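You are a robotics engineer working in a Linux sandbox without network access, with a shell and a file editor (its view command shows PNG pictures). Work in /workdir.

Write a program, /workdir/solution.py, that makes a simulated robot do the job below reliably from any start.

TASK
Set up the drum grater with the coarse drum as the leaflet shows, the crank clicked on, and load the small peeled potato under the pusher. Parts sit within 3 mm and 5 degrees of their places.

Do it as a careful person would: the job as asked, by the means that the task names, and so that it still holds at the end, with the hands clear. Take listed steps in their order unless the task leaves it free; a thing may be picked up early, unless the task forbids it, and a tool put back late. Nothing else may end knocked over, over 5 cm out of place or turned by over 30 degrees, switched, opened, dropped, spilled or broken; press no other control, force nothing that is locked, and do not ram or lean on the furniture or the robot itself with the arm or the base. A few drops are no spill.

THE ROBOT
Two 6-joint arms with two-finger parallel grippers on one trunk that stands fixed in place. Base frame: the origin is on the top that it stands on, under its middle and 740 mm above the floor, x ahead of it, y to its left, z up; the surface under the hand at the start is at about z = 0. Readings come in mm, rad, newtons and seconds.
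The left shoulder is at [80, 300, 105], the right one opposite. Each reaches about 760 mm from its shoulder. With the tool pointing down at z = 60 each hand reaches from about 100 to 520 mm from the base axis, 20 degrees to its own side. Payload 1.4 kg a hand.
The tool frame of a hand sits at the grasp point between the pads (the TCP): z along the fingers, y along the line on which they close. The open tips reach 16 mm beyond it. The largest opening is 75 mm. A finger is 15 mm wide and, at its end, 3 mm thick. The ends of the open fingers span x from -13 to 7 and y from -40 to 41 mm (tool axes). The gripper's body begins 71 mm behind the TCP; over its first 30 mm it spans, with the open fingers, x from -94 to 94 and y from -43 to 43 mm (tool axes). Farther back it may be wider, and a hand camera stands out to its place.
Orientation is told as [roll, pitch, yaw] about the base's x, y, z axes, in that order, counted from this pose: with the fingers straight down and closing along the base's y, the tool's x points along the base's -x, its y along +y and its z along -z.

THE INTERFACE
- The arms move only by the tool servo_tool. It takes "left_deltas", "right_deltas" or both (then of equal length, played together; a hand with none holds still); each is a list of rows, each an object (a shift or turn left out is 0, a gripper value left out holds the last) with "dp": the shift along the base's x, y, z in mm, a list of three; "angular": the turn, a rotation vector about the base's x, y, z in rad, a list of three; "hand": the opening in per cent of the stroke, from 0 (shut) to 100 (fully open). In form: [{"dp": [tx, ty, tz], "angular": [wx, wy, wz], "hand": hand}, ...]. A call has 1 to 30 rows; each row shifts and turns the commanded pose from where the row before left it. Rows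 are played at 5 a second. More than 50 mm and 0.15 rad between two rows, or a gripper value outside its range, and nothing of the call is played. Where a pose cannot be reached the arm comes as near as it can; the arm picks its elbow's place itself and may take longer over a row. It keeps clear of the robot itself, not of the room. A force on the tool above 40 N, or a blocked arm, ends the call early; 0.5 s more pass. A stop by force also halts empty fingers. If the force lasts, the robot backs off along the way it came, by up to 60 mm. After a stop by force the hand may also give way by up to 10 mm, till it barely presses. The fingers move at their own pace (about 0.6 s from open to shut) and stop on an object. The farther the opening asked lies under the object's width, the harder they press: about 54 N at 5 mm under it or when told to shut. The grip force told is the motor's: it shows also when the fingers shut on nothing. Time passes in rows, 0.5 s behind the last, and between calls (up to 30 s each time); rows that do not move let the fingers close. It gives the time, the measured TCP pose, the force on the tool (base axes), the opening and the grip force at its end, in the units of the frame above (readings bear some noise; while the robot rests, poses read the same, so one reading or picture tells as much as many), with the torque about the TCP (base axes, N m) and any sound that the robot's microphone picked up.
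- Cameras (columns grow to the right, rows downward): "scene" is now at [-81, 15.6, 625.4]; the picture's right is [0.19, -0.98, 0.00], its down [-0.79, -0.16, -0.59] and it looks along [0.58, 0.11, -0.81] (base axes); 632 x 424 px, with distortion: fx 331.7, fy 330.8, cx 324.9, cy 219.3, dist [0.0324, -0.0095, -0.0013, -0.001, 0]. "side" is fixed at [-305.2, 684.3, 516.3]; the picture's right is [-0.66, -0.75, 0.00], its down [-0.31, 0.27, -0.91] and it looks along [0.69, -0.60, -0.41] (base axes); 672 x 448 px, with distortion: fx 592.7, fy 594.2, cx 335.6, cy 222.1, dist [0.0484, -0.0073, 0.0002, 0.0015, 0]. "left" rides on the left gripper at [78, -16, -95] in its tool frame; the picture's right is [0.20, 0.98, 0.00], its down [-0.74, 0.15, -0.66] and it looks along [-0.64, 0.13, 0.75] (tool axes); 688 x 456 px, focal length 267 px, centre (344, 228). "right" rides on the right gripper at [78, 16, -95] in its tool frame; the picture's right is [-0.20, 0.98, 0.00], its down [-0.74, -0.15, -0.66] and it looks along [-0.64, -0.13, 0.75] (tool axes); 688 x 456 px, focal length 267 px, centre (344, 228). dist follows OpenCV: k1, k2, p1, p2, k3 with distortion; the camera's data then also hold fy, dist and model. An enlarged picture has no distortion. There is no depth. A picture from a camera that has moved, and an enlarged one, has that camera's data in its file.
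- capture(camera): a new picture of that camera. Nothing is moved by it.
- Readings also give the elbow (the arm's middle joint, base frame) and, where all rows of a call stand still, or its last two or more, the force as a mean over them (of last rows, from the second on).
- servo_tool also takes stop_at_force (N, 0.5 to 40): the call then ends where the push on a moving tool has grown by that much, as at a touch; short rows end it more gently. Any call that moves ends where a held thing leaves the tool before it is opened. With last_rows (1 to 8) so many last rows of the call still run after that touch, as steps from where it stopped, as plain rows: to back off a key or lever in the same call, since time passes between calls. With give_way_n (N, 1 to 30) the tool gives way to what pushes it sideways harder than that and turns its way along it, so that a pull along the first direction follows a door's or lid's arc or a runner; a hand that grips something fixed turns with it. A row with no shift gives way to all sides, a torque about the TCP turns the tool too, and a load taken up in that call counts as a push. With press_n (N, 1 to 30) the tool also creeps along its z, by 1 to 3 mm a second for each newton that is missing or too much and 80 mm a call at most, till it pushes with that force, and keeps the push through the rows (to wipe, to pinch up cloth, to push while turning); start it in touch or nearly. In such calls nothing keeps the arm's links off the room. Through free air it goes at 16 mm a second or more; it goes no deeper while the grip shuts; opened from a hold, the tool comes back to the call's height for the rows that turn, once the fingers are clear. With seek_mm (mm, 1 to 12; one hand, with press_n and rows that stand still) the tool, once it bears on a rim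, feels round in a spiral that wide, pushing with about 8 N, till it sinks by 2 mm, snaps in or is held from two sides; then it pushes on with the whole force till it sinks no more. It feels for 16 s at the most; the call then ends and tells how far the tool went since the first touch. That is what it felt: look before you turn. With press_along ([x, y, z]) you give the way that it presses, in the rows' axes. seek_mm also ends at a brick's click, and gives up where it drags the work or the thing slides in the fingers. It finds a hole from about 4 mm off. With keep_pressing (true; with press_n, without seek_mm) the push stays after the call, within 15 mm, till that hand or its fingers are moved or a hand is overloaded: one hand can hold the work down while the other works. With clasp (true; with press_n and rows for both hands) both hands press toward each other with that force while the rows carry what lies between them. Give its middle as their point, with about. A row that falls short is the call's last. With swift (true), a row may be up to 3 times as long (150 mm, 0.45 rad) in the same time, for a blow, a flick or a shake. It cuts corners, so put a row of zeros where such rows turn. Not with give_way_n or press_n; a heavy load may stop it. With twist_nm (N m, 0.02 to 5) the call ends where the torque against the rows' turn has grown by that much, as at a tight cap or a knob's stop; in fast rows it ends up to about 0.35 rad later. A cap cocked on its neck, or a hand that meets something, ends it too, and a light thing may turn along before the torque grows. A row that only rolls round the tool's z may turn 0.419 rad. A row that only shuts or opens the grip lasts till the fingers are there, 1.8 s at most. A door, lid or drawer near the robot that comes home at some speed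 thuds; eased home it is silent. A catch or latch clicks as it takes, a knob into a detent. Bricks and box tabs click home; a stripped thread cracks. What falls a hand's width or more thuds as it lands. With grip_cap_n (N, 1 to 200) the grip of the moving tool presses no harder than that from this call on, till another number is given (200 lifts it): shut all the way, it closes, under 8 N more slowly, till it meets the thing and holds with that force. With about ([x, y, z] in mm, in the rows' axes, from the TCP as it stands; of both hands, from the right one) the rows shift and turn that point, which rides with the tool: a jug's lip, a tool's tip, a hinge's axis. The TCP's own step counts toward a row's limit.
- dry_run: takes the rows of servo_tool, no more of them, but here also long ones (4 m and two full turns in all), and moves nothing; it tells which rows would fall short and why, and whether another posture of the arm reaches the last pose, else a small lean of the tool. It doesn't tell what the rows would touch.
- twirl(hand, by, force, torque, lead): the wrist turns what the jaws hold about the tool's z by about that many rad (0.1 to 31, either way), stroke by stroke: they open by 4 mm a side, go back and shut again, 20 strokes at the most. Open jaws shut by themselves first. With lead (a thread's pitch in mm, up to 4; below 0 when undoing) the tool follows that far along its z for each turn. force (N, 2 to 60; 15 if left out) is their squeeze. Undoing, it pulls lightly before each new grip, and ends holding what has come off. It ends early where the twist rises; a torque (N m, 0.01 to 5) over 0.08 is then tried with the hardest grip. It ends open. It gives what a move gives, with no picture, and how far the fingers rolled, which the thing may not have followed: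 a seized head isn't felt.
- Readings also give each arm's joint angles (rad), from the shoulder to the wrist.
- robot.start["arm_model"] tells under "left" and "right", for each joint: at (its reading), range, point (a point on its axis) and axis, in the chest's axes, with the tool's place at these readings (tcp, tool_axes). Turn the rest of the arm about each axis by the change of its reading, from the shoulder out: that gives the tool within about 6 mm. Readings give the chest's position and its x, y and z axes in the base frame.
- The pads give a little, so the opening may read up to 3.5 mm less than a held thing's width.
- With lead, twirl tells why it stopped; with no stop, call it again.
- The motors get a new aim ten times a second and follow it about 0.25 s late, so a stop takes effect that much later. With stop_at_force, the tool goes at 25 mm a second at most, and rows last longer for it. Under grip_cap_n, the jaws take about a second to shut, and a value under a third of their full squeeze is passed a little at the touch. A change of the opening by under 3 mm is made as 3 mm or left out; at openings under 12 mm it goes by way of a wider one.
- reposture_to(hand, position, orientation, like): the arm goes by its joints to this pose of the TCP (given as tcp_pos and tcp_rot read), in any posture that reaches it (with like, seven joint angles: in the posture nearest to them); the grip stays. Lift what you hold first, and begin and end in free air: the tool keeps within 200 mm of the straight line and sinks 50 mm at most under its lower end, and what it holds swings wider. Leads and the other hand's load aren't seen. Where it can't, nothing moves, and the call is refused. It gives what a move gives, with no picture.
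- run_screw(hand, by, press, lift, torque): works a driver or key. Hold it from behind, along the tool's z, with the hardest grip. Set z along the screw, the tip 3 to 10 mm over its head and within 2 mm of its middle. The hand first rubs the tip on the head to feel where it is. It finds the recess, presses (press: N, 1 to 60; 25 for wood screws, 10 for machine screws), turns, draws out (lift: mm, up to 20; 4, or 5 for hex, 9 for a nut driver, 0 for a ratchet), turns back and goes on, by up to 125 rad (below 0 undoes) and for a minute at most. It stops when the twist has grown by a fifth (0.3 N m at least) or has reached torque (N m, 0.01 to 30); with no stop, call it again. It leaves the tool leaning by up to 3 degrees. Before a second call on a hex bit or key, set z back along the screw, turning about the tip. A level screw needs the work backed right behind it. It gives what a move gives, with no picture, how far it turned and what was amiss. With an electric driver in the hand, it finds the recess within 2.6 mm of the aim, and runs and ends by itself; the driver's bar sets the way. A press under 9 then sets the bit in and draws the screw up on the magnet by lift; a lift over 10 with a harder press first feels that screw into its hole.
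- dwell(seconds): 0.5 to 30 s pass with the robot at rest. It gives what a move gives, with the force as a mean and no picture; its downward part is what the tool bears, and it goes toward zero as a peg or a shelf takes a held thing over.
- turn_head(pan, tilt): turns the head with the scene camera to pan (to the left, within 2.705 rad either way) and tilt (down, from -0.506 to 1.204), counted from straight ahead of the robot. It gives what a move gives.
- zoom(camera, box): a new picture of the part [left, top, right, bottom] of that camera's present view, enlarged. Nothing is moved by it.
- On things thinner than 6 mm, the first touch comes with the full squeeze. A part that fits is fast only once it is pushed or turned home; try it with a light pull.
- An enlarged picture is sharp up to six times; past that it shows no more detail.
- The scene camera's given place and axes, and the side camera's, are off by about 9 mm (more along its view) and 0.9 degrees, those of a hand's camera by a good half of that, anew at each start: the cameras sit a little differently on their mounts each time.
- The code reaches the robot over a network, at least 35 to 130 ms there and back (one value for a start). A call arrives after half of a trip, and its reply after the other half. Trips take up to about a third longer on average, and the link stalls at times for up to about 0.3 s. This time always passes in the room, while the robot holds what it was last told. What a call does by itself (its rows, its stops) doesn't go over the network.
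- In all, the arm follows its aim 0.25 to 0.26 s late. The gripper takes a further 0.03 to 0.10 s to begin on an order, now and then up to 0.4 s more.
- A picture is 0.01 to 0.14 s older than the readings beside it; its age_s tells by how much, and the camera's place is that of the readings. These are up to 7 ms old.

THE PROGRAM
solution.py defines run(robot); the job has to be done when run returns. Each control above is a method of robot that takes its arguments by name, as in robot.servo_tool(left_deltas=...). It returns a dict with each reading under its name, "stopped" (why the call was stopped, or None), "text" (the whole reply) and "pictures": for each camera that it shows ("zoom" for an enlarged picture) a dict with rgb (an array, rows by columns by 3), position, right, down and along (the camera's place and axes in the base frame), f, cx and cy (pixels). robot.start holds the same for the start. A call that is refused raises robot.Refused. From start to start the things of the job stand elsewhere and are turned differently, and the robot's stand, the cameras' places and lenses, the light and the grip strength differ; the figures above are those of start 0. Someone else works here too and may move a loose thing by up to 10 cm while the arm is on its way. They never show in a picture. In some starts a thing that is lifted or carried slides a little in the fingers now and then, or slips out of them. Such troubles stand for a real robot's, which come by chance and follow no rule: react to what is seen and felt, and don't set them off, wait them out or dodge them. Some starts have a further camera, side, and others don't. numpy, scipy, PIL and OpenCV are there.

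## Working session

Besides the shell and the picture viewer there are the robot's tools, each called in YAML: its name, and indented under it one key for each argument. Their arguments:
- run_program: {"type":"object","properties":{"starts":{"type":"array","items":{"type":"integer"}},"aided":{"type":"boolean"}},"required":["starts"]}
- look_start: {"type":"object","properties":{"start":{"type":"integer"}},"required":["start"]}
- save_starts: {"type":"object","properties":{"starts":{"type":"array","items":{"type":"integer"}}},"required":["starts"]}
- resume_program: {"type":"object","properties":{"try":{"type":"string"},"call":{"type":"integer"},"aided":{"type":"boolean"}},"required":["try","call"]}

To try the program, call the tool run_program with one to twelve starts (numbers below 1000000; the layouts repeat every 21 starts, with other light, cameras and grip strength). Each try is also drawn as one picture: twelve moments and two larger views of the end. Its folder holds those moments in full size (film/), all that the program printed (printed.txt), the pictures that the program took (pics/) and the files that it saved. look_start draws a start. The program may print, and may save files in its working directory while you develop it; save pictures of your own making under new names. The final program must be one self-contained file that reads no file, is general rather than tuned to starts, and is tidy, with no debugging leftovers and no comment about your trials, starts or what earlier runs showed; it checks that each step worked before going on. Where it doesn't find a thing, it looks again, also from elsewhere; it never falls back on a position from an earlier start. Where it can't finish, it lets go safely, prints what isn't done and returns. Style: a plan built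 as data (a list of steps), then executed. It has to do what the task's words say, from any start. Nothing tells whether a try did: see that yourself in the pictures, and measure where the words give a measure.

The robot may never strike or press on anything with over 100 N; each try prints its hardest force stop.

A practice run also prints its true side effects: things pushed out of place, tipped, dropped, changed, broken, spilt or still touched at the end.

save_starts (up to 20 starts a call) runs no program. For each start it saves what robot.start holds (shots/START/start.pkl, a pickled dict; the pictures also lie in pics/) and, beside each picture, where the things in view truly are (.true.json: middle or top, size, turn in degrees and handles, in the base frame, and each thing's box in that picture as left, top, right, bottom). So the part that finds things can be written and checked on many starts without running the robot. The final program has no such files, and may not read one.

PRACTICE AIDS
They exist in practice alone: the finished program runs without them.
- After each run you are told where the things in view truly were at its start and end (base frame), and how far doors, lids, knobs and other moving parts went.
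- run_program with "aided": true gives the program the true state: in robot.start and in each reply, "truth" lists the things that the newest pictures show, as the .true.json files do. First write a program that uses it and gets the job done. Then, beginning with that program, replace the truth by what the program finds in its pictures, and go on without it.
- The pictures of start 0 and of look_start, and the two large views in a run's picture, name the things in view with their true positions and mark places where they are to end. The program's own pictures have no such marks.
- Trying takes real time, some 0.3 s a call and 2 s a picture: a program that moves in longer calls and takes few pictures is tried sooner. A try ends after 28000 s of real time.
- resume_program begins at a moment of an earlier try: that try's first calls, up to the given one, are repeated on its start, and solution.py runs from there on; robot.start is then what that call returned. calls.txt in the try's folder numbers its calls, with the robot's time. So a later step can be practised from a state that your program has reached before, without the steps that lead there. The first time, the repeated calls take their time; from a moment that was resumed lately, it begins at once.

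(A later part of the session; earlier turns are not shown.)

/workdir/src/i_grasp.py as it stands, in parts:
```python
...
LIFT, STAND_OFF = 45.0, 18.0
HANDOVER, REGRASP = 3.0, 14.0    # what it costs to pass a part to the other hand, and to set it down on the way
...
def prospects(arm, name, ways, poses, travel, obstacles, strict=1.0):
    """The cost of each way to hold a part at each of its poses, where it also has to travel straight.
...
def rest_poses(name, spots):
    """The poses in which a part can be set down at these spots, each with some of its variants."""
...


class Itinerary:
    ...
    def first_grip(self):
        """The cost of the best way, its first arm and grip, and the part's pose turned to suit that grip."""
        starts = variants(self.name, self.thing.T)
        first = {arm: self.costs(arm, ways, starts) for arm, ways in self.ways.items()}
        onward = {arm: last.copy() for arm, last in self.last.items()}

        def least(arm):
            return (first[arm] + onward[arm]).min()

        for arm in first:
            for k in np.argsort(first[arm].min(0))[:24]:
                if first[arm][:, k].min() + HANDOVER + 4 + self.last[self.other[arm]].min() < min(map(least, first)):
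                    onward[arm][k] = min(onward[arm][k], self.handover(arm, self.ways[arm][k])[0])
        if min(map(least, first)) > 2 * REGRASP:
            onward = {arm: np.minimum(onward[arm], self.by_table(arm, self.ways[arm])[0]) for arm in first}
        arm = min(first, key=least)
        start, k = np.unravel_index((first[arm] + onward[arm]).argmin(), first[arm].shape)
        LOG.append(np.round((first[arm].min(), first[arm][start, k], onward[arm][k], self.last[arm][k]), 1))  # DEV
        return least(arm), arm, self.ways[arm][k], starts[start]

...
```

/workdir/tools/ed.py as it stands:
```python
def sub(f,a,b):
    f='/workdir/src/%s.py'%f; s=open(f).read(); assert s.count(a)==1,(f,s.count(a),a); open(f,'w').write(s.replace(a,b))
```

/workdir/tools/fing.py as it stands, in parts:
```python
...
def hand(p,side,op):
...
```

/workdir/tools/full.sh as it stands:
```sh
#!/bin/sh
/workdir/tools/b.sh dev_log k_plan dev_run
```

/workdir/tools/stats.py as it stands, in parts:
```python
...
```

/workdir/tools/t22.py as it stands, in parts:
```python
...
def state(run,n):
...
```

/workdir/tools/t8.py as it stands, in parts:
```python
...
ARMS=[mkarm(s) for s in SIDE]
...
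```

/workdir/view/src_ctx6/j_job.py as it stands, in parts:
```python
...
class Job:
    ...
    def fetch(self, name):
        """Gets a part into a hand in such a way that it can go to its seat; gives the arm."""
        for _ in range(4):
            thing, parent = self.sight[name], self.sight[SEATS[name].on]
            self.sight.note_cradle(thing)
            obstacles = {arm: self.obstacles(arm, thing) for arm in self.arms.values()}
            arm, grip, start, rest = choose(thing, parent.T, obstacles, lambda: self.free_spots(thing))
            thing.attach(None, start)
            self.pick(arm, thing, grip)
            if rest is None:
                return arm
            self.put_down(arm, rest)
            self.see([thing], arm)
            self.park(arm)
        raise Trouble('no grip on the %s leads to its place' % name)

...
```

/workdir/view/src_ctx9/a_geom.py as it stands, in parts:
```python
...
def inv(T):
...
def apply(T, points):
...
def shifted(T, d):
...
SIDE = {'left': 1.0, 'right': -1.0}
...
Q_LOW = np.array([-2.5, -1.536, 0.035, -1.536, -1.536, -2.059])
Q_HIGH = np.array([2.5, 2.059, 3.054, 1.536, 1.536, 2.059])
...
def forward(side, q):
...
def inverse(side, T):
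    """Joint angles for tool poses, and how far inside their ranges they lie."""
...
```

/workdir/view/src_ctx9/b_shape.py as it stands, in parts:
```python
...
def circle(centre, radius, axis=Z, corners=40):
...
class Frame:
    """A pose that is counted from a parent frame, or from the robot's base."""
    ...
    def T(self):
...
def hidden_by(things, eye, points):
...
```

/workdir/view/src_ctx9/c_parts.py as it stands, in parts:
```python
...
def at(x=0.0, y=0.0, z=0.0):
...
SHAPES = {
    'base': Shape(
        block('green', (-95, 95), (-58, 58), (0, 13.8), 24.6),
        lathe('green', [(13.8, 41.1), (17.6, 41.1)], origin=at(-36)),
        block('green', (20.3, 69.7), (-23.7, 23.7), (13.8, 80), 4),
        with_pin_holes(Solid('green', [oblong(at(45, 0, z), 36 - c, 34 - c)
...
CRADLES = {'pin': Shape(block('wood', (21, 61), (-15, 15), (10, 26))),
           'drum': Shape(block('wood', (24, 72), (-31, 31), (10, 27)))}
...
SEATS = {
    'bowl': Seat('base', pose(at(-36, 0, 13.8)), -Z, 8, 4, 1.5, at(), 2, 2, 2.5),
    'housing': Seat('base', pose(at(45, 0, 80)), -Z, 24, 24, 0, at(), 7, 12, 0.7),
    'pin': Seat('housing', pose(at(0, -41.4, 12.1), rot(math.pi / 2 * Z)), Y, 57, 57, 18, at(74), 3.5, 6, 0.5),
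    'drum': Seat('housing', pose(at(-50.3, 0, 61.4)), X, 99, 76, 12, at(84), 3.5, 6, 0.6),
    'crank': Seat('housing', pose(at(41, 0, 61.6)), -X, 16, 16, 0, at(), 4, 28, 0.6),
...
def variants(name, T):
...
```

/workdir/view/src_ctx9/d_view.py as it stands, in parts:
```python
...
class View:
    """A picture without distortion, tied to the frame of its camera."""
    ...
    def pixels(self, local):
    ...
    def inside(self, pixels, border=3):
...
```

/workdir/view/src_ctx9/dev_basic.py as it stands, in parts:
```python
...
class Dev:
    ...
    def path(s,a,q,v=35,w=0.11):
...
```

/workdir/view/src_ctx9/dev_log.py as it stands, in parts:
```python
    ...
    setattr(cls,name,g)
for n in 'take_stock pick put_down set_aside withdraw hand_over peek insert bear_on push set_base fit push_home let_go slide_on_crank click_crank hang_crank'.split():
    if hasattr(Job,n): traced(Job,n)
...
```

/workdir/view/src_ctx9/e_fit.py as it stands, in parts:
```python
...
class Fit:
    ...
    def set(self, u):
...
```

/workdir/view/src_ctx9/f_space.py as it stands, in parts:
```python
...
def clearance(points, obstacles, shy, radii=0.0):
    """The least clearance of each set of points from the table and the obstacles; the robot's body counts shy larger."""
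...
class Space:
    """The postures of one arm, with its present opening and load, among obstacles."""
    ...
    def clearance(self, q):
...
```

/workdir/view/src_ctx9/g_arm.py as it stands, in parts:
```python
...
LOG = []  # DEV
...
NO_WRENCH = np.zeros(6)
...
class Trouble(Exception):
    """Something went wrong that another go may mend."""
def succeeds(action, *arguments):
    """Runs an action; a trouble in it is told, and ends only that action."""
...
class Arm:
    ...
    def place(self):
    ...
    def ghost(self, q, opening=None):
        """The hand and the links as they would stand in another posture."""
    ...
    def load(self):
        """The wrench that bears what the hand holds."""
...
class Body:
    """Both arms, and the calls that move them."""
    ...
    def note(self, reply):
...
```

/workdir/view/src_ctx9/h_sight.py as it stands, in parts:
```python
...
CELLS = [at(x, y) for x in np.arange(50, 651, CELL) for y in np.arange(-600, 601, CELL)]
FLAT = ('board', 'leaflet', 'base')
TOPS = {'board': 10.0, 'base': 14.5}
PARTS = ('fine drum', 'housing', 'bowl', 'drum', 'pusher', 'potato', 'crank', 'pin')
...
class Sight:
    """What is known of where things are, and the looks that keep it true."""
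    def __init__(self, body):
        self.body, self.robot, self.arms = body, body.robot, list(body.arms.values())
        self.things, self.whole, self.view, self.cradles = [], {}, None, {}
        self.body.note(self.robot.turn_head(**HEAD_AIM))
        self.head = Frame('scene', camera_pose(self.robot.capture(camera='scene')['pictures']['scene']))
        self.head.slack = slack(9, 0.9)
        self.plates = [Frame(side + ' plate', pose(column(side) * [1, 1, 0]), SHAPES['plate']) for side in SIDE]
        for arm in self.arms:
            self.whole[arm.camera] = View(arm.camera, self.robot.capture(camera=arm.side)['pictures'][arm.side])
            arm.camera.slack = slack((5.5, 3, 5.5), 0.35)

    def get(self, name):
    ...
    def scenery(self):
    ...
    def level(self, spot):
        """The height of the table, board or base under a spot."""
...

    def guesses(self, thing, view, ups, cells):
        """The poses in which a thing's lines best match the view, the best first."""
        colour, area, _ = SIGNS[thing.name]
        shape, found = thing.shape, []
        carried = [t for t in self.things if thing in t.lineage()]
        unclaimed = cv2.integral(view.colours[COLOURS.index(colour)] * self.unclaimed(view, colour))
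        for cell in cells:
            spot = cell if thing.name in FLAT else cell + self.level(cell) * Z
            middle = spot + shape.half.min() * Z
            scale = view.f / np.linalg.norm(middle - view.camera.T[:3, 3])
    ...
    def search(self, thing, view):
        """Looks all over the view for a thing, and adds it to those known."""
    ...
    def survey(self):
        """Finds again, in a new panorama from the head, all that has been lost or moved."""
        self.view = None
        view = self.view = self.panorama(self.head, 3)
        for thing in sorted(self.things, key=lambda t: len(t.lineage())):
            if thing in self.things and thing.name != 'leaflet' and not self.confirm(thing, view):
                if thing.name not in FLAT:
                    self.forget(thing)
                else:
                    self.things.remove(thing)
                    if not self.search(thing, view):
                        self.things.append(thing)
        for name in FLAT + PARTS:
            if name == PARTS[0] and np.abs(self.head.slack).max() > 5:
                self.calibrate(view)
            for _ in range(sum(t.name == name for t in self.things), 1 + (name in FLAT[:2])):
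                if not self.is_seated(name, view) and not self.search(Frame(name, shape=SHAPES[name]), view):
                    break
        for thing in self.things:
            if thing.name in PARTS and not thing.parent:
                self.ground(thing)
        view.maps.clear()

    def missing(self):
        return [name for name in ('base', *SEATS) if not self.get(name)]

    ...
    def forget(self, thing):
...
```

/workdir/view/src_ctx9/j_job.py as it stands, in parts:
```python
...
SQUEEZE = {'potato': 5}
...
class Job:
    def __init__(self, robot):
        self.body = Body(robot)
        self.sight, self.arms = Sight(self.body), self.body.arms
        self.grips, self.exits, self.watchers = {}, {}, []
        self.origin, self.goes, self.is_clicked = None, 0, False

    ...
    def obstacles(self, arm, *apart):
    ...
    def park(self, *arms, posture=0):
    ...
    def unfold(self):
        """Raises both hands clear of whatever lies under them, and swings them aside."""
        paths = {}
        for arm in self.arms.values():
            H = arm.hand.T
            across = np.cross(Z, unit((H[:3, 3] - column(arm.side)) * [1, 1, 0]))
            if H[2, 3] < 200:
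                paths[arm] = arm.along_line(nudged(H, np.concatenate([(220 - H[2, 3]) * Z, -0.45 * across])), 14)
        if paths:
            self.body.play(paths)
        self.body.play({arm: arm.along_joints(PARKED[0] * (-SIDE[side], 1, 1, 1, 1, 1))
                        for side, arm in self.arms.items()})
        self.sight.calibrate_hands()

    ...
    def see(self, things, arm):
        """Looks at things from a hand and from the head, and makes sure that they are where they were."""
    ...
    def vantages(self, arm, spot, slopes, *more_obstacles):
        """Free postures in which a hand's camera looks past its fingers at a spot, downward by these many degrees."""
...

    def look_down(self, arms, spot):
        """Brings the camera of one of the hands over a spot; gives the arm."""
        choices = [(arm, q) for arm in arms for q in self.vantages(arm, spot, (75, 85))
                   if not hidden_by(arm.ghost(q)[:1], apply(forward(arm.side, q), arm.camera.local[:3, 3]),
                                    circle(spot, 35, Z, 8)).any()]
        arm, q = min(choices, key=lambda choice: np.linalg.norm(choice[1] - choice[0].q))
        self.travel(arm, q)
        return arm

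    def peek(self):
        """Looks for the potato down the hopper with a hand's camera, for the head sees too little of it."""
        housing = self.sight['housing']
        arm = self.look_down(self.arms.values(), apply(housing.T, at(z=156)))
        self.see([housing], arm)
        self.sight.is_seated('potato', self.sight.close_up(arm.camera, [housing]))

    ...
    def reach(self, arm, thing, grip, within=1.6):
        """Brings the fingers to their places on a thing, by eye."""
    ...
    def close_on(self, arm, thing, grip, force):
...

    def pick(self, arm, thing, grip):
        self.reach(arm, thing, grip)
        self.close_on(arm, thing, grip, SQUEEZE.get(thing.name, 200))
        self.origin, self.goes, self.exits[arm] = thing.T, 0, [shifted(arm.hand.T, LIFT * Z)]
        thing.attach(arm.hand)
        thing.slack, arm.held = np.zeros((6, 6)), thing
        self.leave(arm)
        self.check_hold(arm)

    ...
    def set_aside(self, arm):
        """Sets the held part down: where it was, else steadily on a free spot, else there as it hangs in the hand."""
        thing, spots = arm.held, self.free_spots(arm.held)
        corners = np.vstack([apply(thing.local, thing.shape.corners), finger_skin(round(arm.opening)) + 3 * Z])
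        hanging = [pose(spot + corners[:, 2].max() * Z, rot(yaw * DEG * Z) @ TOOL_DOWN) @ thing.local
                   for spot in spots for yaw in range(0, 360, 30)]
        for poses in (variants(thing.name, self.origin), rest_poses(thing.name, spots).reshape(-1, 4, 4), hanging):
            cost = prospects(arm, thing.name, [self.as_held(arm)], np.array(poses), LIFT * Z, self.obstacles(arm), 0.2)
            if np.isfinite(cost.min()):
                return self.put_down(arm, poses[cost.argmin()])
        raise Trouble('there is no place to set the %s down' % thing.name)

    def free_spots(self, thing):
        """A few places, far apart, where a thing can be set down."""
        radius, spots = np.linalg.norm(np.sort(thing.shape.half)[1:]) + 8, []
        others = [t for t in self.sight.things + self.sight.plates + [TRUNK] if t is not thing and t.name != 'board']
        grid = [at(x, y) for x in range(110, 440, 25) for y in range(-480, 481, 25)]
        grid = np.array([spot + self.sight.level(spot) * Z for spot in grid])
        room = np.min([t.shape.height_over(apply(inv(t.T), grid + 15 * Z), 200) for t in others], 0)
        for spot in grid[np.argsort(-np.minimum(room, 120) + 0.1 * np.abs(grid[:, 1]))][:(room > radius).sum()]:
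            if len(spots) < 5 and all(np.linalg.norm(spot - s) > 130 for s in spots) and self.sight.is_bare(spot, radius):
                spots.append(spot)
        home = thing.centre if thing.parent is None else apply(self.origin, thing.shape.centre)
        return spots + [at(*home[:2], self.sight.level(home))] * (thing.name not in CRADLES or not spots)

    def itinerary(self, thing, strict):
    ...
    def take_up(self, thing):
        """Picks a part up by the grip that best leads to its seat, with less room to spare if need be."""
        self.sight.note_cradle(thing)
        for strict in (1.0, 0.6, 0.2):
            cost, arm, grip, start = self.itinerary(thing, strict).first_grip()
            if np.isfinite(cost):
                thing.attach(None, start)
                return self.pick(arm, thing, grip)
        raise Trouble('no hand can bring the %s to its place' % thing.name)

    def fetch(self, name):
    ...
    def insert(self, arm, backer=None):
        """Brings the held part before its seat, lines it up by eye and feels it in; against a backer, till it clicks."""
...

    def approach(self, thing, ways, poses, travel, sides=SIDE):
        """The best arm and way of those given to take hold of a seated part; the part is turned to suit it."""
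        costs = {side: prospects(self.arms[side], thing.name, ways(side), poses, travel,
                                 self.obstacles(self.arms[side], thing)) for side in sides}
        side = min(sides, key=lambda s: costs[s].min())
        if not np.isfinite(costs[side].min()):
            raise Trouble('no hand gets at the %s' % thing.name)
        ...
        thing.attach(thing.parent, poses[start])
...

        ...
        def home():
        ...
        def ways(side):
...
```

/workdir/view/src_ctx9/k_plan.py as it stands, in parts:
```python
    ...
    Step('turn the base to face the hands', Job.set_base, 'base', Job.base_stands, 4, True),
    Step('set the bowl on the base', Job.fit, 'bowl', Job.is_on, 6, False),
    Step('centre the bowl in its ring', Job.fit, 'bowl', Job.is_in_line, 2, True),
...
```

```bash
cd /workdir/tools; cat > /tmp/e3.py <<'EOF'
import sys; sys.path.insert(0,'/workdir/tools')
from ed import sub
# blind spots
sub('h_sight',"""FLAT = ('board', 'leaflet', 'base')
""","""SPOTS = np.array([[at(x, y, 15) for y in range(-600, 601, 30)] for x in range(40, 521, 30)])
FLAT = ('board', 'leaflet', 'base')
""")
sub('h_sight',"""        self.things, self.whole, self.view, self.cradles = [], {}, None, {}
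""","""        self.things, self.whole, self.view, self.cradles = [], {}, None, {}
        self.unseen = np.ones(SPOTS.shape[:2])
""")
sub('h_sight',"""    def guesses(self, thing, view, ups, cells):
""","""    def coverage(self, camera, T, screens):
        \"\"\"How well a camera at this pose sees the table round each of SPOTS, from 0 to 1.\"\"\"
        whole, local = self.whole[camera], apply(inv(T), SPOTS)
        shown = (local[..., 2] > 15) & whole.inside(whole.pixels(local))
        shown[shown] = ~hidden_by(screens, T[:3, 3], SPOTS[shown])
        return cv2.blur(shown.astype(np.float32), (3, 3)) ** 3

    def guesses(self, thing, view, ups, cells):
""")
sub('h_sight',"""                self.ground(thing)
        view.maps.clear()
""","""                self.ground(thing)
        view.maps.clear()
        unseen = 1 - 0.85 * self.coverage(self.head, self.head.T, self.scenery())
        self.unseen = np.minimum(self.unseen, unseen) if self.missing() else np.ones_like(unseen)
""")
sub('h_sight',"""            self.search(Frame(name, shape=SHAPES[name]), view)

    def ground""","""            self.search(Frame(name, shape=SHAPES[name]), view)
        self.unseen *= 1 - 0.85 * self.coverage(camera, camera.T, self.scenery())

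    def ground""")
sub('j_job',"""        for arm in self.arms.values():
            self.park(*self.arms.values())
            if self.sight.missing() and not arm.held:
                succeeds(self.look_down, [arm], at(300, 190 * SIDE[arm.side], 170))
                self.sight.seek(arm.camera)
        self.park(*self.arms.values())
""","""        for _ in range(4):
            self.park(*self.arms.values())
            if self.sight.missing():
                succeeds(self.look_about)
        self.park(*self.arms.values())
""")
sub('j_job',"""    def look_down(self, arms, spot):
        \"\"\"Brings the camera of one of the hands over a spot; gives the arm.\"\"\"
        choices = [(arm, q) for arm in arms for q in self.vantages(arm, spot, (75, 85))
                   if not hidden_by(arm.ghost(q)[:1], apply(forward(arm.side, q), arm.camera.local[:3, 3]),
                                    circle(spot, 35, Z, 8)).any()]
        arm, q = min(choices, key=lambda choice: np.linalg.norm(choice[1] - choice[0].q))
        self.travel(arm, q)
        return arm

    def peek(self):
        \"\"\"Looks for the potato down the hopper with a hand's camera, for the head sees too little of it.\"\"\"
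        housing = self.sight['housing']
        arm = self.look_down(self.arms.values(), apply(housing.T, at(z=156)))
        self.see([housing], arm)
""","""    def look_about(self):
        \"\"\"Searches with a free hand's camera where the table has been seen least well.\"\"\"
        def news(arm, q):
            screens = [t for t in self.sight.scenery() if t not in (arm.hand, arm.links)] + arm.ghost(q)[:1]
            shown = self.sight.coverage(arm.camera, forward(arm.side, q) @ arm.camera.local, screens)
            return (shown * self.sight.unseen ** 2).sum()

        choices = []
        for arm in filter(lambda a: not a.held, self.arms.values()):
            q, room = inverse(arm.side, forward(arm.side, Space.random.uniform(Q_LOW, Q_HIGH, (60000, 6))))
            eyes = forward(arm.side, q) @ arm.camera.local
            is_over = (np.abs(eyes[:, :3, 3] - (280, 0, 370)) < (200, 520, 90)).all(1) & (eyes[:, 2, 2] < -0.75)
            q = q[is_over & (room > 0.2)][:300]
            choices += [(arm, posture) for posture in q[Space(arm, self.obstacles(arm)).clearance(q) > 40]]
        arm, q = max(choices, key=lambda choice: news(*choice))
        LOG.append('news %.1f of %d' % (news(arm, q), len(choices)))  # DEV
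        self.travel(arm, q)
        self.sight.seek(arm.camera)

    def peek(self):
        \"\"\"Looks for the potato down the hopper with a hand's camera, for the head sees too little of it.\"\"\"
        housing = self.sight['housing']
        mouth = apply(housing.T, at(z=156))
        choices = [(arm, q) for arm in self.arms.values() for q in self.vantages(arm, mouth, (75, 85))
                   if not hidden_by(arm.ghost(q)[:1], apply(forward(arm.side, q), arm.camera.local[:3, 3]),
                                    circle(mouth, 35, Z, 8)).any()]
        arm, q = min(choices, key=lambda choice: np.linalg.norm(choice[1] - choice[0].q))
        self.travel(arm, q)
        self.see([housing], arm)
""")
# rescue
sub('j_job',"""    def pick(self, arm, thing, grip):
        self.reach(arm, thing, grip)
        self.close_on(arm, thing, grip, SQUEEZE.get(thing.name, 200))
        self.origin, self.goes, self.exits[arm] = thing.T, 0, [shifted(arm.hand.T, LIFT * Z)]
""","""    def pick(self, arm, thing, grip, may_return=True):
        self.reach(arm, thing, grip)
        self.close_on(arm, thing, grip, SQUEEZE.get(thing.name, 200))
        self.origins, self.goes, self.exits[arm] = [thing.T] * may_return, 0, [shifted(arm.hand.T, LIFT * Z)]
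""")
sub('j_job',"self.origin, self.goes, self.is_clicked = None, 0, False","self.origins, self.goes, self.is_clicked = [], 0, False")
sub('j_job',"""        for poses in (variants(thing.name, self.origin), rest_poses(thing.name, spots).reshape(-1, 4, 4), hanging):
""","""        steady = rest_poses(thing.name, spots).reshape(-1, 4, 4)
        for poses in (*(variants(thing.name, T) for T in self.origins), steady, hanging):
""")
sub('j_job',"""        home = thing.centre if thing.parent is None else apply(self.origin, thing.shape.centre)
        return spots + [at(*home[:2], self.sight.level(home))] * (thing.name not in CRADLES or not spots)
""","""        homes = [apply(T, thing.shape.centre) for T in (self.origins if thing.parent else [thing.T])]
        return spots + [at(*p[:2], self.sight.level(p)) for p in homes if thing.name not in CRADLES or not spots]
""")
sub('j_job',"""        \"\"\"Picks a part up by the grip that best leads to its seat, with less room to spare if need be.\"\"\"
""","""        \"\"\"Picks a part up by the grip that best leads to its seat: with less room to spare, or anyhow, if need be.\"\"\"
""")
sub('j_job',"""        raise Trouble('no hand can bring the %s to its place' % thing.name)
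""","""        ways = functools.partial(grips, thing.name, with_odd=True)
        arm, grip = self.approach(thing, ways, variants(thing.name, thing.T), LIFT * Z, strict=0.3)
        self.pick(arm, thing, grip, may_return=False)
""")
sub('j_job',"""    def approach(self, thing, ways, poses, travel, sides=SIDE):
        \"\"\"The best arm and way of those given to take hold of a seated part; the part is turned to suit it.\"\"\"
        costs = {side: prospects(self.arms[side], thing.name, ways(side), poses, travel,
                                 self.obstacles(self.arms[side], thing)) for side in sides}
""","""    def approach(self, thing, ways, poses, travel, sides=SIDE, strict=1.0):
        \"\"\"The best arm and way of those given to take hold of a part; the part is turned to suit it.\"\"\"
        costs = {side: prospects(self.arms[side], thing.name, ways(side), poses, travel,
                                 self.obstacles(self.arms[side], thing), strict) for side in sides}
""")
sub('i_grasp',"""        if min(map(least, first)) > 2 * REGRASP:
""","""        if min(map(least, first)) > 2 * REGRASP and any(np.isfinite(cost).any() for cost in first.values()):
""")
EOF
python /tmp/e3.py; sed -i 's/Job.is_on, 6, False/Job.is_on, 9, False/' ../src/k_plan.py; grep -n "origin\b" ../src/j_job.py; cat > t27.py <<'EOF'
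# look_about offline: which spots are covered
from t22 import *
use(globals(),'j_job')
import types
run,n=sys.argv[1].split(':'); st=pickle.load(open('/workdir/runs/%s/state%03d.pkl'%(run,int(n)),'rb')); th,fixed=state(run,int(n))
job=Job.__new__(Job); job.arms={a.side:a for a in ARMS}; S=job.sight=Sight.__new__(Sight); S.things=th; S.plates=fixed[1:3]; S.cradles={k:f for k,f in zip(st['cradles'],fixed[3:])}; S.arms=ARMS
S.head=Frame('scene',st['head']); mk=lambda c,w,h,f:View(c,{'rgb':np.zeros((h,w,3),np.uint8),'f':f,'cx':w/2,'cy':h/2})
S.whole={S.head:mk(S.head,632,424,331),**{a.camera:mk(a.camera,688,456,267) for a in ARMS}}
S.unseen=1-0.85*S.coverage(S.head,S.head.T,S.scenery())
def show(): print('\n'.join(''.join(' .:*#'[int(v*4.99)] for v in row[::-1]) for row in S.unseen[::-1])); print('-'*41)
def travel(arm,q): arm.keep=arm.read; arm.read=q; arm.place()
job.travel=travel
def seek(c):
    S.unseen*=1-0.85*S.coverage(c,c.T,S.scenery()); print(c.name,np.round(c.T[:3,3]),np.round(c.T[:3,2],2),LOG[-1],'crank',S.coverage(c,c.T,S.scenery())[13,10].round(2))
    a=job.arms[c.name]; a.read=a.keep; a.place()
S.seek=seek; show()
for k in range(4):
    t=time.time(); job.look_about(); print(round(time.time()-t,1))
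show()
EOF
OMP_NUM_THREADS=1 python t27.py 030_start45:073
```

```text
       :###############################* 
       :###############################: 
        :###**********:::**#####**#####: 
        ::::    ::*::     :*###:  :###*  
                :###:     :####*  :###:  
::              :###*   ::#####:  ::*::::
::              ::#*: ::#######:      :*#
##:               ::::*#######:       :##
##*:         :::     :#######*:      :###
###*:        :::     *######*:      :*###
####*:       :::     :#####*:      :*####
######::     :::     ::***::     ::######
########::                     ::########
##########::                 ::##########
###########*:               :*###########
############:               :########****
############*               *#######:  ::
-----------------------------------------
left [334.  -0. 435.] [ 0.16 -0.51 -0.85] news 70.4 of 67 crank 1.0
0.5
left [251. 278. 338.] [ 0.29  0.24 -0.92] news 63.5 of 56 crank 0.0
0.4
left [230.  96. 333.] [ 0.1  -0.28 -0.95] news 25.2 of 57 crank 1.0
0.4
right [ 249. -420.  414.] [-0.1  -0.5  -0.86] news 11.8 of 60 crank 0.09
0.4
        *##############################. 
        *#############***#############*  
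        .*#*::::::::::...::::::::::***.  
        .::                        :*:   
                .:*:.              :*:   
                :*##:               .    
                .:**:                    
                  ..  .:*:.              
                      :##**:.            
             ...     .######*.           
             ...     .*####*.            
      :.       .      :***:.             
      :*:.                               
      :###:.                 .           
       :###*                .***. ..     
       :####.               :###: :*     
        *###:               :###* **     
-----------------------------------------
```

```bash
cd /workdir/tools; cat > /tmp/e4.py <<'EOF'
import sys; sys.path.insert(0,'/workdir/tools')
from ed import sub
sub('j_job',"(60000, 6)","(150000, 6)")
sub('j_job',"(280, 0, 370)) < (200, 520, 90)","(280, 0, 400)) < (200, 450, 70)")
EOF
python /tmp/e4.py; OMP_NUM_THREADS=1 python t27.py 030_start45:073 | tail -27 | head -8
cat > ../src/dev_drop.py <<'EOF'
DROPS={}; DROP_RNG=[None]
_play=Body.play
def play(self,paths,wrenches=None):
    if DROP_RNG[0] is None: DROP_RNG[0]=np.random.default_rng(int(abs(self.robot.start['left_tcp_pos'][0]*1000+self.robot.start['right_tcp_pos'][2]*10))+DROP_SEED)
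    arm=next((a for a in paths if a.held),None)
    if arm and wrenches is None and len(paths)==1 and arm.held.name in DROP_PARTS:
        name=arm.held.name; left=DROPS.setdefault(name,int(DROP_RNG[0].integers(5,28)))
        if left is not None:
            if len(paths[arm])<=left: DROPS[name]-=len(paths[arm])
            else:
                rows=[dict(r) for r in arm.rows(paths[arm][:left+2],NO_WRENCH)]; DROPS[name]=None
                rows[max(0,len(rows)-2)]['hand']=min(100,(arm.opening+25)/0.75)
                for k in range(0,len(rows),30): self.note(self.robot.servo_tool(**{arm.side+'_deltas':rows[k:k+30]}))
                LOG.append('DROPPED %s at %s'%(name,np.round(arm.held.centre)))
                self.note(self.robot.servo_tool(**{arm.side+'_deltas':[{'hand':100},{},{},{},{}]}))
                raise Trouble('test drop')
    return _play(self,paths,wrenches)
Body.play=play
_withdraw=Job.withdraw
def withdraw(self,arm):
    if arm.opening>72 or DROPS.get(arm.held.name,0) is None and arm.held.name not in DONE:
        DONE.add(arm.held.name); thing,arm.held=arm.held,None
        return self.sight.forget(thing)
    return _withdraw(self,arm)
Job.withdraw=withdraw; DONE=set()
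DROP_SEED=0; DROP_PARTS=tuple(SEATS)
EOF
sed -i "s/'take_stock pick /'take_stock look_about pick /" ../src/dev_log.py
cd ..; tools/b.sh dev_log dev_drop k_plan dev_run
```

```text
-----------------------------------------
left [334.  -0. 435.] [ 0.16 -0.51 -0.85] news 70.4 of 60 crank 1.0
0.9
right [209. -13. 434.] [ 0.07  0.46 -0.89] news 58.0 of 73 crank 0.0
0.9
right [ 247. -338.  369.] [ 0.48 -0.21 -0.85] news 22.6 of 74 crank 1.0
0.9
left [395. 225. 403.] [ 0.11 -0.34 -0.93] news 12.1 of 78 crank 1.0
```

run_program:
  starts: [13,14,16,17,19]
  aided: true

```text
start 13: the program ran to its end; ended at 1950 s after 1383 calls; force stops 0; side effects: none; picture: runs/031_start13/film.png
truly, at the start (base frame, mm): drum grater base middle [374.0, 30.0, 52.0], turned -19.0 degrees; small steel bowl middle [406.0, 346.0, 35.0], turned -90.0 degrees; grater housing middle [401.0, -176.0, 88.0], turned -37.0 degrees; locking pin middle [282.0, -166.0, 31.0], turned -88.0 degrees; coarse grating drum middle [303.0, 216.0, 41.0], turned 90.0 degrees; small peeled potato middle [222.0, 329.0, 21.0], turned -122.0 degrees; potato pusher middle [448.0, -340.0, 47.0], turned -57.0 degrees; grater crank middle [296.0, -290.0, 21.0], turned -2.0 degrees; fine grating drum middle [408.0, 216.0, 41.0], turned 90.0 degrees; drum board middle [358.0, 274.0, 12.0], turned -90.0 degrees; housing board middle [351.0, -233.0, 13.0], turned -92.0 degrees; drum grater leaflet middle [616.0, 283.0, 133.0], turned -93.0 degrees; sev press leaflet middle [607.0, -173.0, 133.0], turned -90.0 degrees; orange napkin middle [324.0, 519.0, 17.0], its own corners [[425.0, 587.0, 1.0], [378.0, 512.0, 1.0], [258.0, 430.0, 1.0], [213.0, 533.0, 1.0]], 28% lying open; brass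 barrel middle [393.0, -347.0, -284.0], turned -90.0 degrees
truly, at the end (base frame, mm): drum grater base middle [327.0, 34.0, 52.0], turned -91.0 degrees; small steel bowl middle [329.0, 70.0, 38.0], turned -111.0 degrees; grater housing middle [327.0, -10.0, 158.0], turned -89.0 degrees; locking pin middle [322.0, -10.0, 91.0], turned 90.0 degrees; coarse grating drum middle [327.0, -13.0, 141.0], turned 0.0 degrees; small peeled potato middle [325.0, -12.0, 188.0], turned -107.0 degrees; potato pusher middle [326.0, -10.0, 246.0], turned -89.0 degrees; grater crank middle [329.0, -79.0, 115.0], turned -8.0 degrees; orange napkin middle [321.0, 527.0, 14.0], its own corners [[419.0, 613.0, 1.0], [386.0, 519.0, 2.0], [255.0, 427.0, 1.0], [211.0, 532.0, 1.0]], 29% lying open
Trouble: test drop.
Trouble: test drop.
Trouble: test drop.
Trouble: test drop.
Trouble: the crank is not where it was.
Trouble: test drop.
Trouble: test drop.
Trouble: test drop.

start 14: the program ran to its end; ended at 716 s after 503 calls; force stops 0; side effects: dg bowl was dropped, not set down; dg housing was dropped, not set down; picture: runs/031_start14/film.png
truly, at the start (base frame, mm): drum grater base middle [357.0, 35.0, 52.0], turned 25.0 degrees; small steel bowl middle [406.0, 346.0, 35.0], turned -90.0 degrees; grater housing middle [442.0, -171.0, 88.0], turned -174.0 degrees; locking pin middle [292.0, -139.0, 31.0], turned -89.0 degrees; coarse grating drum middle [303.0, 216.0, 41.0], turned 90.0 degrees; small peeled potato middle [312.0, 331.0, 31.0], turned 126.0 degrees; potato pusher middle [398.0, -316.0, 47.0], turned 83.0 degrees; grater crank middle [304.0, -263.0, 21.0], turned -3.0 degrees; fine grating drum middle [408.0, 216.0, 41.0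], turned 90.0 degrees; drum board middle [358.0, 274.0, 12.0], turned -90.0 degrees; housing board middle [360.0, -207.0, 13.0], turned -93.0 degrees; drum grater leaflet middle [605.0, 280.0, 133.0], turned -90.0 degrees; sev press leaflet middle [607.0, -173.0, 133.0], turned -90.0 degrees; orange napkin middle [324.0, 519.0, 17.0], its own corners [[425.0, 587.0, 1.0], [378.0, 512.0, 1.0], [258.0, 430.0, 1.0], [213.0, 533.0, 1.0]], 28% lying open
truly, at the end (base frame, mm): drum grater base middle [329.0, 36.0, 52.0], turned -90.0 degrees; small steel bowl middle [331.0, 72.0, 38.0], turned -118.0 degrees; grater housing middle [494.0, -166.0, 48.0], turned 177.0 degrees; locking pin middle [292.0, -139.0, 31.0], turned -88.0 degrees; coarse grating drum middle [303.0, 216.0, 41.0], turned 90.0 degrees; small peeled potato middle [312.0, 331.0, 31.0], turned 126.0 degrees; potato pusher middle [399.0, -316.0, 47.0], turned 83.0 degrees; grater crank middle [304.0, -262.0, 21.0], turned -3.0 degrees; orange napkin middle [324.0, 519.0, 17.0], its own corners [[425.0, 587.0, 1.0], [378.0, 512.0, 1.0], [258.0, 430.0, 1.0], [213.0, 533.0, 1.0]], 28% lying open
Trouble: test drop.
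Trouble: the bowl is not where it was.
Trouble: the bowl is not to be seen.
Trouble: test drop.
Trouble: no hand gets at the housing.
Trouble: no hand gets at the housing.
Trouble: no hand gets at the housing.
Trouble: no hand gets at the housing.
Trouble: no hand gets at the housing.
Trouble: no hand gets at the housing.
Trouble: no hand gets at the housing.
Trouble: no hand gets at the housing.
Not done: set the housing on the post.
Not done: press the housing down.
Not done: start the pin in its hole.
Not done: push the pin home.
Not done: slide the coarse drum in.
Not done: push the drum home.
Not done: push the crank on the shaft.
Not done: click the crank home.
Not done: hang the crank straight down.
Not done: load the potato.
Not done: set the pusher in the hopper.
Not done: ease the pusher down on the potato.

start 16: the program ran to its end; ended at 641 s after 456 calls; force stops 0; side effects: none; picture: runs/031_start16/film.png
truly, at the start (base frame, mm): drum grater base middle [268.0, -128.0, 52.0], turned -90.0 degrees; small steel bowl middle [337.0, 193.0, 35.0], turned -90.0 degrees; grater housing middle [388.0, -185.0, 78.0], turned -63.0 degrees; locking pin middle [237.0, -315.0, 31.0], turned -87.0 degrees; coarse grating drum middle [234.0, 64.0, 41.0], turned 90.0 degrees; small peeled potato middle [221.0, 182.0, 31.0], turned 32.0 degrees; potato pusher middle [405.0, -282.0, 47.0], turned 6.0 degrees; grater crank middle [254.0, -438.0, 21.0], turned 0.0 degrees; sev press leaflet middle [557.0, -323.0, 133.0], turned -90.0 degrees; housing board middle [308.0, -380.0, 13.0], turned -90.0 degrees; orange napkin middle [274.0, 369.0, 17.0], its own corners [[375.0, 437.0, 1.0], [328.0, 362.0, 1.0], [208.0, 282.0, 1.0],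 [163.0, 383.0, 1.0]], 28% lying open; drum grater leaflet middle [544.0, 161.0, 133.0], turned -91.0 degrees; drum board middle [289.0, 122.0, 12.0], turned -90.0 degrees; fine grating drum middle [339.0, 64.0, 41.0], turned 90.0 degrees
truly, at the end (base frame, mm): drum grater base middle [268.0, -128.0, 52.0], turned -90.0 degrees; small steel bowl middle [269.0, -93.0, 38.0], turned -91.0 degrees; grater housing middle [268.0, -174.0, 158.0], turned 90.0 degrees; locking pin middle [186.0, -349.0, 13.0], turned 51.0 degrees; coarse grating drum middle [234.0, 64.0, 41.0], turned 90.0 degrees; small peeled potato middle [221.0, 182.0, 31.0], turned 32.0 degrees; potato pusher middle [440.0, -402.0, 43.0], turned -2.0 degrees; grater crank middle [254.0, -438.0, 21.0], turned 0.0 degrees; orange napkin middle [274.0, 369.0, 17.0], its own corners [[375.0, 437.0, 1.0], [328.0, 362.0, 1.0], [208.0, 282.0, 1.0], [163.0, 383.0, 1.0]], 28% lying open; housing board middle [308.0, -380.0, 13.0], turned -90.0 degrees
Trouble: test drop.
Trouble: test drop.
Trouble: test drop.
Trouble: a move ended early: right hand out of reach, approached as far as the arm can: row 7 (row 7: the arm would meet the robot's body; short by 6.0 mm and 0.0 rad).
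Trouble: no hand gets at the pin.
Trouble: no hand gets at the pin.
Trouble: no hand gets at the pin.
Trouble: no hand gets at the pin.
Trouble: no hand gets at the pin.
Trouble: no hand gets at the pin.
Trouble: no hand gets at the pin.
Not done: start the pin in its hole.
Not done: push the pin home.
Not done: slide the coarse drum in.
Not done: push the drum home.
Not done: push the crank on the shaft.
Not done: click the crank home.
Not done: hang the crank straight down.
Not done: load the potato.
Not done: set the pusher in the hopper.
Not done: ease the pusher down on the potato.

start 17: the program ran to its end; ended at 1797 s after 1325 calls; force stops 0; side effects: dg bowl was dropped, not set down; dg housing was dropped, not set down; picture: runs/031_start17/film.png
truly, at the start (base frame, mm): drum grater base middle [244.0, 33.0, 52.0], turned -100.0 degrees; small steel bowl middle [406.0, 346.0, 35.0], turned -90.0 degrees; grater housing middle [437.0, -154.0, 88.0], turned -89.0 degrees; locking pin middle [294.0, -166.0, 31.0], turned -85.0 degrees; coarse grating drum middle [303.0, 216.0, 41.0], turned 90.0 degrees; small peeled potato middle [260.0, 344.0, 31.0], turned 137.0 degrees; potato pusher middle [439.0, -383.0, 42.0], turned -162.0 degrees; grater crank middle [314.0, -288.0, 21.0], turned 1.0 degrees; fine grating drum middle [408.0, 216.0, 41.0], turned 90.0 degrees; drum board middle [358.0, 274.0, 12.0], turned -90.0 degrees; housing board middle [367.0, -229.0, 13.0], turned -89.0 degrees; drum grater leaflet middle [604.0, 329.0, 133.0], turned -87.0 degrees; sev press leaflet middle [607.0, -173.0, 133.0], turned -90.0 degrees; orange napkin middle [324.0, 519.0, 17.0], its own corners [[425.0, 587.0, 1.0], [378.0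, 512.0, 1.0], [258.0, 430.0, 1.0], [213.0, 533.0, 1.0]], 28% lying open
truly, at the end (base frame, mm): drum grater base middle [244.0, 33.0, 52.0], turned -100.0 degrees; small steel bowl middle [251.0, 68.0, 38.0], turned -106.0 degrees; grater housing middle [236.0, -10.0, 158.0], turned -100.0 degrees; locking pin middle [231.0, -10.0, 91.0], turned -100.0 degrees; coarse grating drum middle [235.0, -14.0, 141.0], turned 170.0 degrees; small peeled potato middle [233.0, -10.0, 188.0], turned 100.0 degrees; potato pusher middle [237.0, -10.0, 245.0], turned -100.0 degrees; grater crank middle [224.0, -79.0, 116.0], turned -51.0 degrees; orange napkin middle [324.0, 519.0, 17.0], its own corners [[425.0, 587.0, 1.0], [378.0, 512.0, 1.0], [258.0, 430.0, 1.0], [213.0, 533.0, 1.0]], 28% lying open
Trouble: test drop.
Trouble: test drop.
Trouble: a move ended early: stopped in row 19 (right hand): the held thing left the tool; the commanded pose is now the measured one.
Trouble: the right arm finds no free way.
Trouble: test drop.
Trouble: a move ended early: left hand out of reach, approached as far as the arm can: row 11 (row 11: joint 6 at its end (1 is at the shoulder); short by 7.0 mm and 0.017 rad).
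Trouble: test drop.
Trouble: a move ended early: stopped in row 8 (right hand): the held thing left the tool; the commanded pose is now the measured one.
Trouble: test drop.
Trouble: test drop.
Trouble: test drop.

start 19: the program ran to its end; ended at 2963 s after 2006 calls; force stops 0; side effects: none; picture: runs/031_start19/film.png
truly, at the start (base frame, mm): drum grater base middle [356.0, 29.0, 52.0], turned -177.0 degrees; small steel bowl middle [381.0, 346.0, 35.0], turned -89.0 degrees; grater housing middle [414.0, -137.0, 88.0], turned 23.0 degrees; locking pin middle [296.0, -167.0, 31.0], turned -85.0 degrees; coarse grating drum middle [280.0, 215.0, 41.0], turned 91.0 degrees; small peeled potato middle [271.0, 342.0, 31.0], turned -69.0 degrees; potato pusher middle [419.0, -324.0, 47.0], turned 164.0 degrees; grater crank middle [317.0, -289.0, 21.0], turned 2.0 degrees; fine grating drum middle [385.0, 217.0, 41.0], turned 91.0 degrees; drum board middle [334.0, 273.0, 12.0], turned -89.0 degrees; housing board middle [369.0, -229.0, 13.0], turned -88.0 degrees; drum grater leaflet middle [583.0, 308.0, 133.0], turned -88.0 degrees; sev press leaflet middle [607.0, -173.0, 133.0], turned -90.0 degrees; orange napkin middle [324.0, 519.0, 17.0], its own corners [[425.0, 587.0, 1.0], [378.0, 512.0, 1.0], [258.0, 431.0, 1.0], [213.0, 533.0, 1.0]], 28% lying open
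truly, at the end (base frame, mm): drum grater base middle [322.0, 25.0, 52.0], turned -91.0 degrees; small steel bowl middle [324.0, 62.0, 38.0], turned -51.0 degrees; grater housing middle [321.0, -19.0, 158.0], turned -92.0 degrees; locking pin middle [316.0, -19.0, 91.0], turned 88.0 degrees; coarse grating drum middle [321.0, -23.0, 141.0], turned -93.0 degrees; small peeled potato middle [320.0, -24.0, 190.0], turned 94.0 degrees; potato pusher middle [323.0, -18.0, 250.0], turned -92.0 degrees; grater crank middle [319.0, -88.0, 116.0], turned -23.0 degrees; orange napkin middle [324.0, 519.0, 17.0], its own corners [[425.0, 587.0, 1.0], [378.0, 512.0, 1.0], [258.0, 431.0, 1.0], [213.0, 533.0, 1.0]], 28% lying open
Trouble: test drop.
Trouble: the left hand is held off the housing.
Trouble: test drop.
Trouble: test drop.
Trouble: test drop.
Trouble: test drop.
Trouble: the potato is not where it was.
Trouble: test drop.
Trouble: test drop.
```

```bash
cd /workdir/tools; python stats.py 031; for s in 14 16; do grep -E "DROPPED|survey|seek|TROUBLE|pick" ../runs/031_start$s/log.txt | cut -c1-230 | awk '!s[substr($0,20)]++' | head -24; ls ../runs/031_start$s | grep survey | tail -1; done
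```

```text
031_start13  bas bow[X test drop] bow(0) hou[X test drop] hou(-2) pin[X test drop] pin(-1) ^pin dru[X test drop] dru(-1) ^dru cra[X the crank is not where it wa] craT[X test drop] craT(-4)s14 ~cra pot[X test drop] pot(-1) ~cra ~cra pus[X test drop] pusH(0)
031_start14  bas bow[X test drop] bow[X the bowl is not where it was] bow[X the bowl is not to be seen] bow(0) hou[X test drop] hou[X no hand gets at the housing] hou[X no hand gets at the housing] hou[X no hand gets at the housing] hou[X no hand gets at the housing] hou[X no hand gets at the housing] hou[X no hand gets at the housing] hou[X no hand gets at the housing] hou[X no hand gets at the housing]
031_start16  bow[X test drop] bow(0) hou[X test drop] houH(-2) pin[X test drop] pin[X right hand out of reach, app] pin[X no hand gets at the pin] pin[X no hand gets at the pin] pin[X no hand gets at the pin] pin[X no hand gets at the pin] pin[X no hand gets at the pin] pin[X no hand gets at the pin] pin[X no hand gets at the pin]
031_start17  bow[X test drop] bow(0) hou[X test drop] houH[X stopped in row 19 (right han] houH(-1) pin[X the right arm finds no free ][X test drop] pin(0)[X left hand out of reach, appr] ^pin dru[X test drop] druH(0) ^dru cra[X stopped in row 8 (right hand] cra[X test drop] cra(-7)s23 ~cra ~cra pot[X test drop] pot(0) pus[X test drop] pus(-1)
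031_start19  bas bow[X test drop] bow(0) hou[X the left hand is held off th] houT[X test drop] houT(-2) pin[X test drop] pin(0) ^pin dru[X test drop] dru(0) ^dru cra[X test drop] cra(-2)s11 ~cra pot[X the potato is not where it w] pot[X test drop] pot(-2) pus[X test drop] pus(20)(0)
  [25 14s 102r] survey 1 missing [] bas[357,35,52] fin[410,218,39] hou[442,-171,88] bow[406,346,34] dru[303,217,39] pus[398,-316,47] pot[310,330,32] cra[303,-262,21] pin[292,-139,32]
  [88 123s 232r] survey 7 missing [] bas[329,36,52] fin[410,218,39] hou[442,-171,88] bow[406,346,34] dru[303,217,39] pus[398,-316,47] pot[310,330,32] cra[303,-262,21] pin[292,-139,32]
  [88 123s 233r] pick left bowl grip([48.  0. 36.] w2 back57)
    . DROPPED bowl at [466. 192. 188.]
    [111 159s 275r] TROUBLE test drop
  [125 172s 297r] survey 12 missing ['bowl'] bas[329,36,52] fin[410,218,39] hou[442,-171,88] dru[303,217,39] pus[398,-316,47] pot[310,330,32] cra[303,-262,21] pin[292,-139,32]
  [139 188s 322r] survey 13 missing ['bowl'] bas[329,36,52] fin[410,218,39] hou[442,-171,88] dru[303,217,39] pus[398,-316,47] pot[310,330,32] cra[303,-262,21] pin[292,-139,32]
    [150 214s 349r] seek 14 right missing ['bowl']
    [160 239s 379r] seek 15 right missing ['bowl']
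    [171 271s 411r] seek 16 right missing ['bowl']
    [181 300s 440r] seek 17 left missing []
  [183 313s 450r] pick right bowl grip([48.  0. 36.] w2 back62)
    [189 321s 460r] TROUBLE the bowl is not where it was
  [204 332s 481r] survey 19 missing ['bowl'] bas[329,36,52] fin[410,218,39] hou[442,-171,88] dru[303,217,39] pus[398,-316,47] pot[310,330,32] cra[303,-262,21] pin[292,-139,32]
  [218 349s 506r] survey 20 missing ['bowl'] bas[329,36,52] fin[410,218,39] hou[442,-171,88] dru[303,217,39] pus[398,-316,47] pot[310,330,32] cra[303,-262,21] pin[292,-139,32]
    [229 371s 530r] seek 21 left missing ['bowl']
    [239 394s 555r] seek 22 left missing ['bowl']
    [250 427s 585r] seek 23 right missing ['bowl']
    [260 452s 610r] seek 24 right missing ['bowl']
  [262 462s 618r] TROUBLE the bowl is not to be seen
  [272 462s 629r] survey 25 missing ['bowl'] bas[329,36,52] fin[410,218,39] hou[442,-171,88] dru[303,217,39] pus[398,-316,47] pot[310,330,32] cra[303,-262,21] pin[292,-139,32]
  [286 478s 653r] survey 26 missing ['bowl'] bas[329,36,52] fin[410,218,39] hou[442,-171,88] dru[303,217,39] pus[398,-316,47] cra[303,-262,21] pin[292,-139,32] pot[314,333,32]
    [297 504s 679r] seek 27 right missing ['bowl']
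    [306 523s 699r] seek 28 left missing []
v051_survey.jpg
  [25 14s 105r] survey 1 missing [] bas[268,-128,52] fin[341,65,38] hou[388,-186,78] bow[338,194,34] dru[234,65,39] pus[404,-281,47] pot[222,183,32] cra[254,-438,21] pin[236,-315,33]
  [25 14s 106r] pick left bowl grip([48.  0. 36.] w2 back57)
    . opening 3.6 DROPPED bowl at [341. 193.  70.]
    [50 74s 159r] TROUBLE test drop
  [64 88s 181r] survey 6 missing [] bas[268,-129,52] fin[341,65,38] hou[388,-186,78] dru[234,65,39] pus[404,-281,47] pot[222,183,32] cra[254,-438,21] pin[236,-315,33] bow[338,194,34]
  [129 167s 295r] survey 16 missing [] bas[268,-129,52] fin[341,65,38] hou[388,-186,78] dru[234,65,39] pus[405,-283,47] cra[254,-438,21] pin[236,-315,33] bow<0.0 1.2> pot[222,183,32]
  [129 167s 300r] pick left housing grip([  0.   0. 140.] w54 back71)
    . DROPPED housing at [ 386. -206.  256.]
    [161 216s 355r] TROUBLE test drop
  [176 232s 404r] survey 22 missing [] bas[268,-129,52] fin[341,65,38] dru[234,65,39] cra[254,-438,21] pin[236,-315,33] bow<0.0 1.3> pot[222,183,32] hou[410,-247,51] pus[443,-406,40]
  [176 232s 407r] pick right housing grip([22.  0. 62.] w63 back55)
  [299 440s 718r] survey 37 missing ['potato'] bas[268,-129,52] fin[341,65,38] dru[234,65,39] cra[254,-438,21] pin[236,-315,33] bow<0.0 1.4> hou<0.2 0.9> pus[440,-404,43]
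  [313 452s 734r] survey 38 missing [] bas[268,-129,52] fin[341,65,38] dru[234,65,39] cra[254,-438,21] pin[236,-315,33] bow<0.0 1.4> hou<0.5 0.6> pus[440,-404,43] pot[222,182,32]
  [317 465s 750r] pick right pin grip([60.  0.  0.] w7 back48)
    . opening 6.1 DROPPED pin at [ 236. -316.   71.]
  [357 514s 807r] survey 42 missing [] bas[268,-129,52] fin[341,65,38] dru[234,65,39] cra[254,-438,21] bow<0.0 1.5> hou<0.7 0.5> pus[440,-404,43] pot[222,182,32] pin[185,-352,12]
  [357 514s 820r] pick right pin grip([9. 0. 0.] w18 back48)
    [371 548s 850r] TROUBLE a move ended early: right hand out of reach, approached as far as the arm can: row 7 (row 7: the arm would meet the robot's body; short by 6.0 mm and 0.0 rad)
  [386 561s 871r] survey 45 missing [] bas[268,-129,52] fin[341,65,38] dru[234,65,39] cra[254,-438,21] bow<0.0 1.5> hou<0.8 0.5> pus[440,-404,43] pin[185,-351,12] pot[222,182,32]
  [386 561s 878r] TROUBLE no hand gets at the pin
  [396 561s 893r] survey 46 missing [] bas[268,-129,52] fin[341,65,38] dru[234,65,39] cra[254,-438,21] bow<0.0 1.5> hou<0.8 0.5> pus[440,-404,43] pin[185,-351,12] pot[222,182,32]
  [406 561s 917r] survey 47 missing [] bas[268,-129,52] fin[341,65,38] dru[234,65,39] cra[254,-438,21] bow<0.0 1.5> hou<0.8 0.5> pus[440,-404,43] pin[185,-351,12] pot[222,182,32]
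  [416 561s 940r] survey 48 missing [] bas[268,-129,52] fin[341,65,38] dru[234,65,39] cra[254,-438,21] bow<0.0 1.6> hou<0.8 0.5> pus[440,-404,43] pin[185,-351,12] pot[222,182,32]
  [426 561s 968r] survey 49 missing [] bas[268,-129,52] fin[341,65,38] dru[234,65,39] cra[254,-438,21] bow<0.0 1.5> hou<0.8 0.4> pus[440,-404,43] pin[185,-351,12] pot[222,182,32]
v052_survey.jpg
```

```bash
cd /workdir; python - <<'EOF'
import cv2,numpy as np
def crop(f,b): 
    im=cv2.imread(f); return cv2.resize(im[b[1]:b[3],b[0]:b[2]],(900,600))
a=crop('runs/031_start14/v012_survey.jpg',(200,350,1400,1150))
b=crop('runs/031_start14/v051_survey.jpg',(600,350,1500,950))
c=crop('runs/031_start16/v052_survey.jpg',(900,450,1890,1110))
d=cv2.resize(cv2.imread('runs/031_start14/v028_seek.jpg'),(900,600))
cv2.imwrite('view/m.png',np.vstack([np.hstack([a,b]),np.hstack([c,d])]))
EOF
```

```text
(no output)
```

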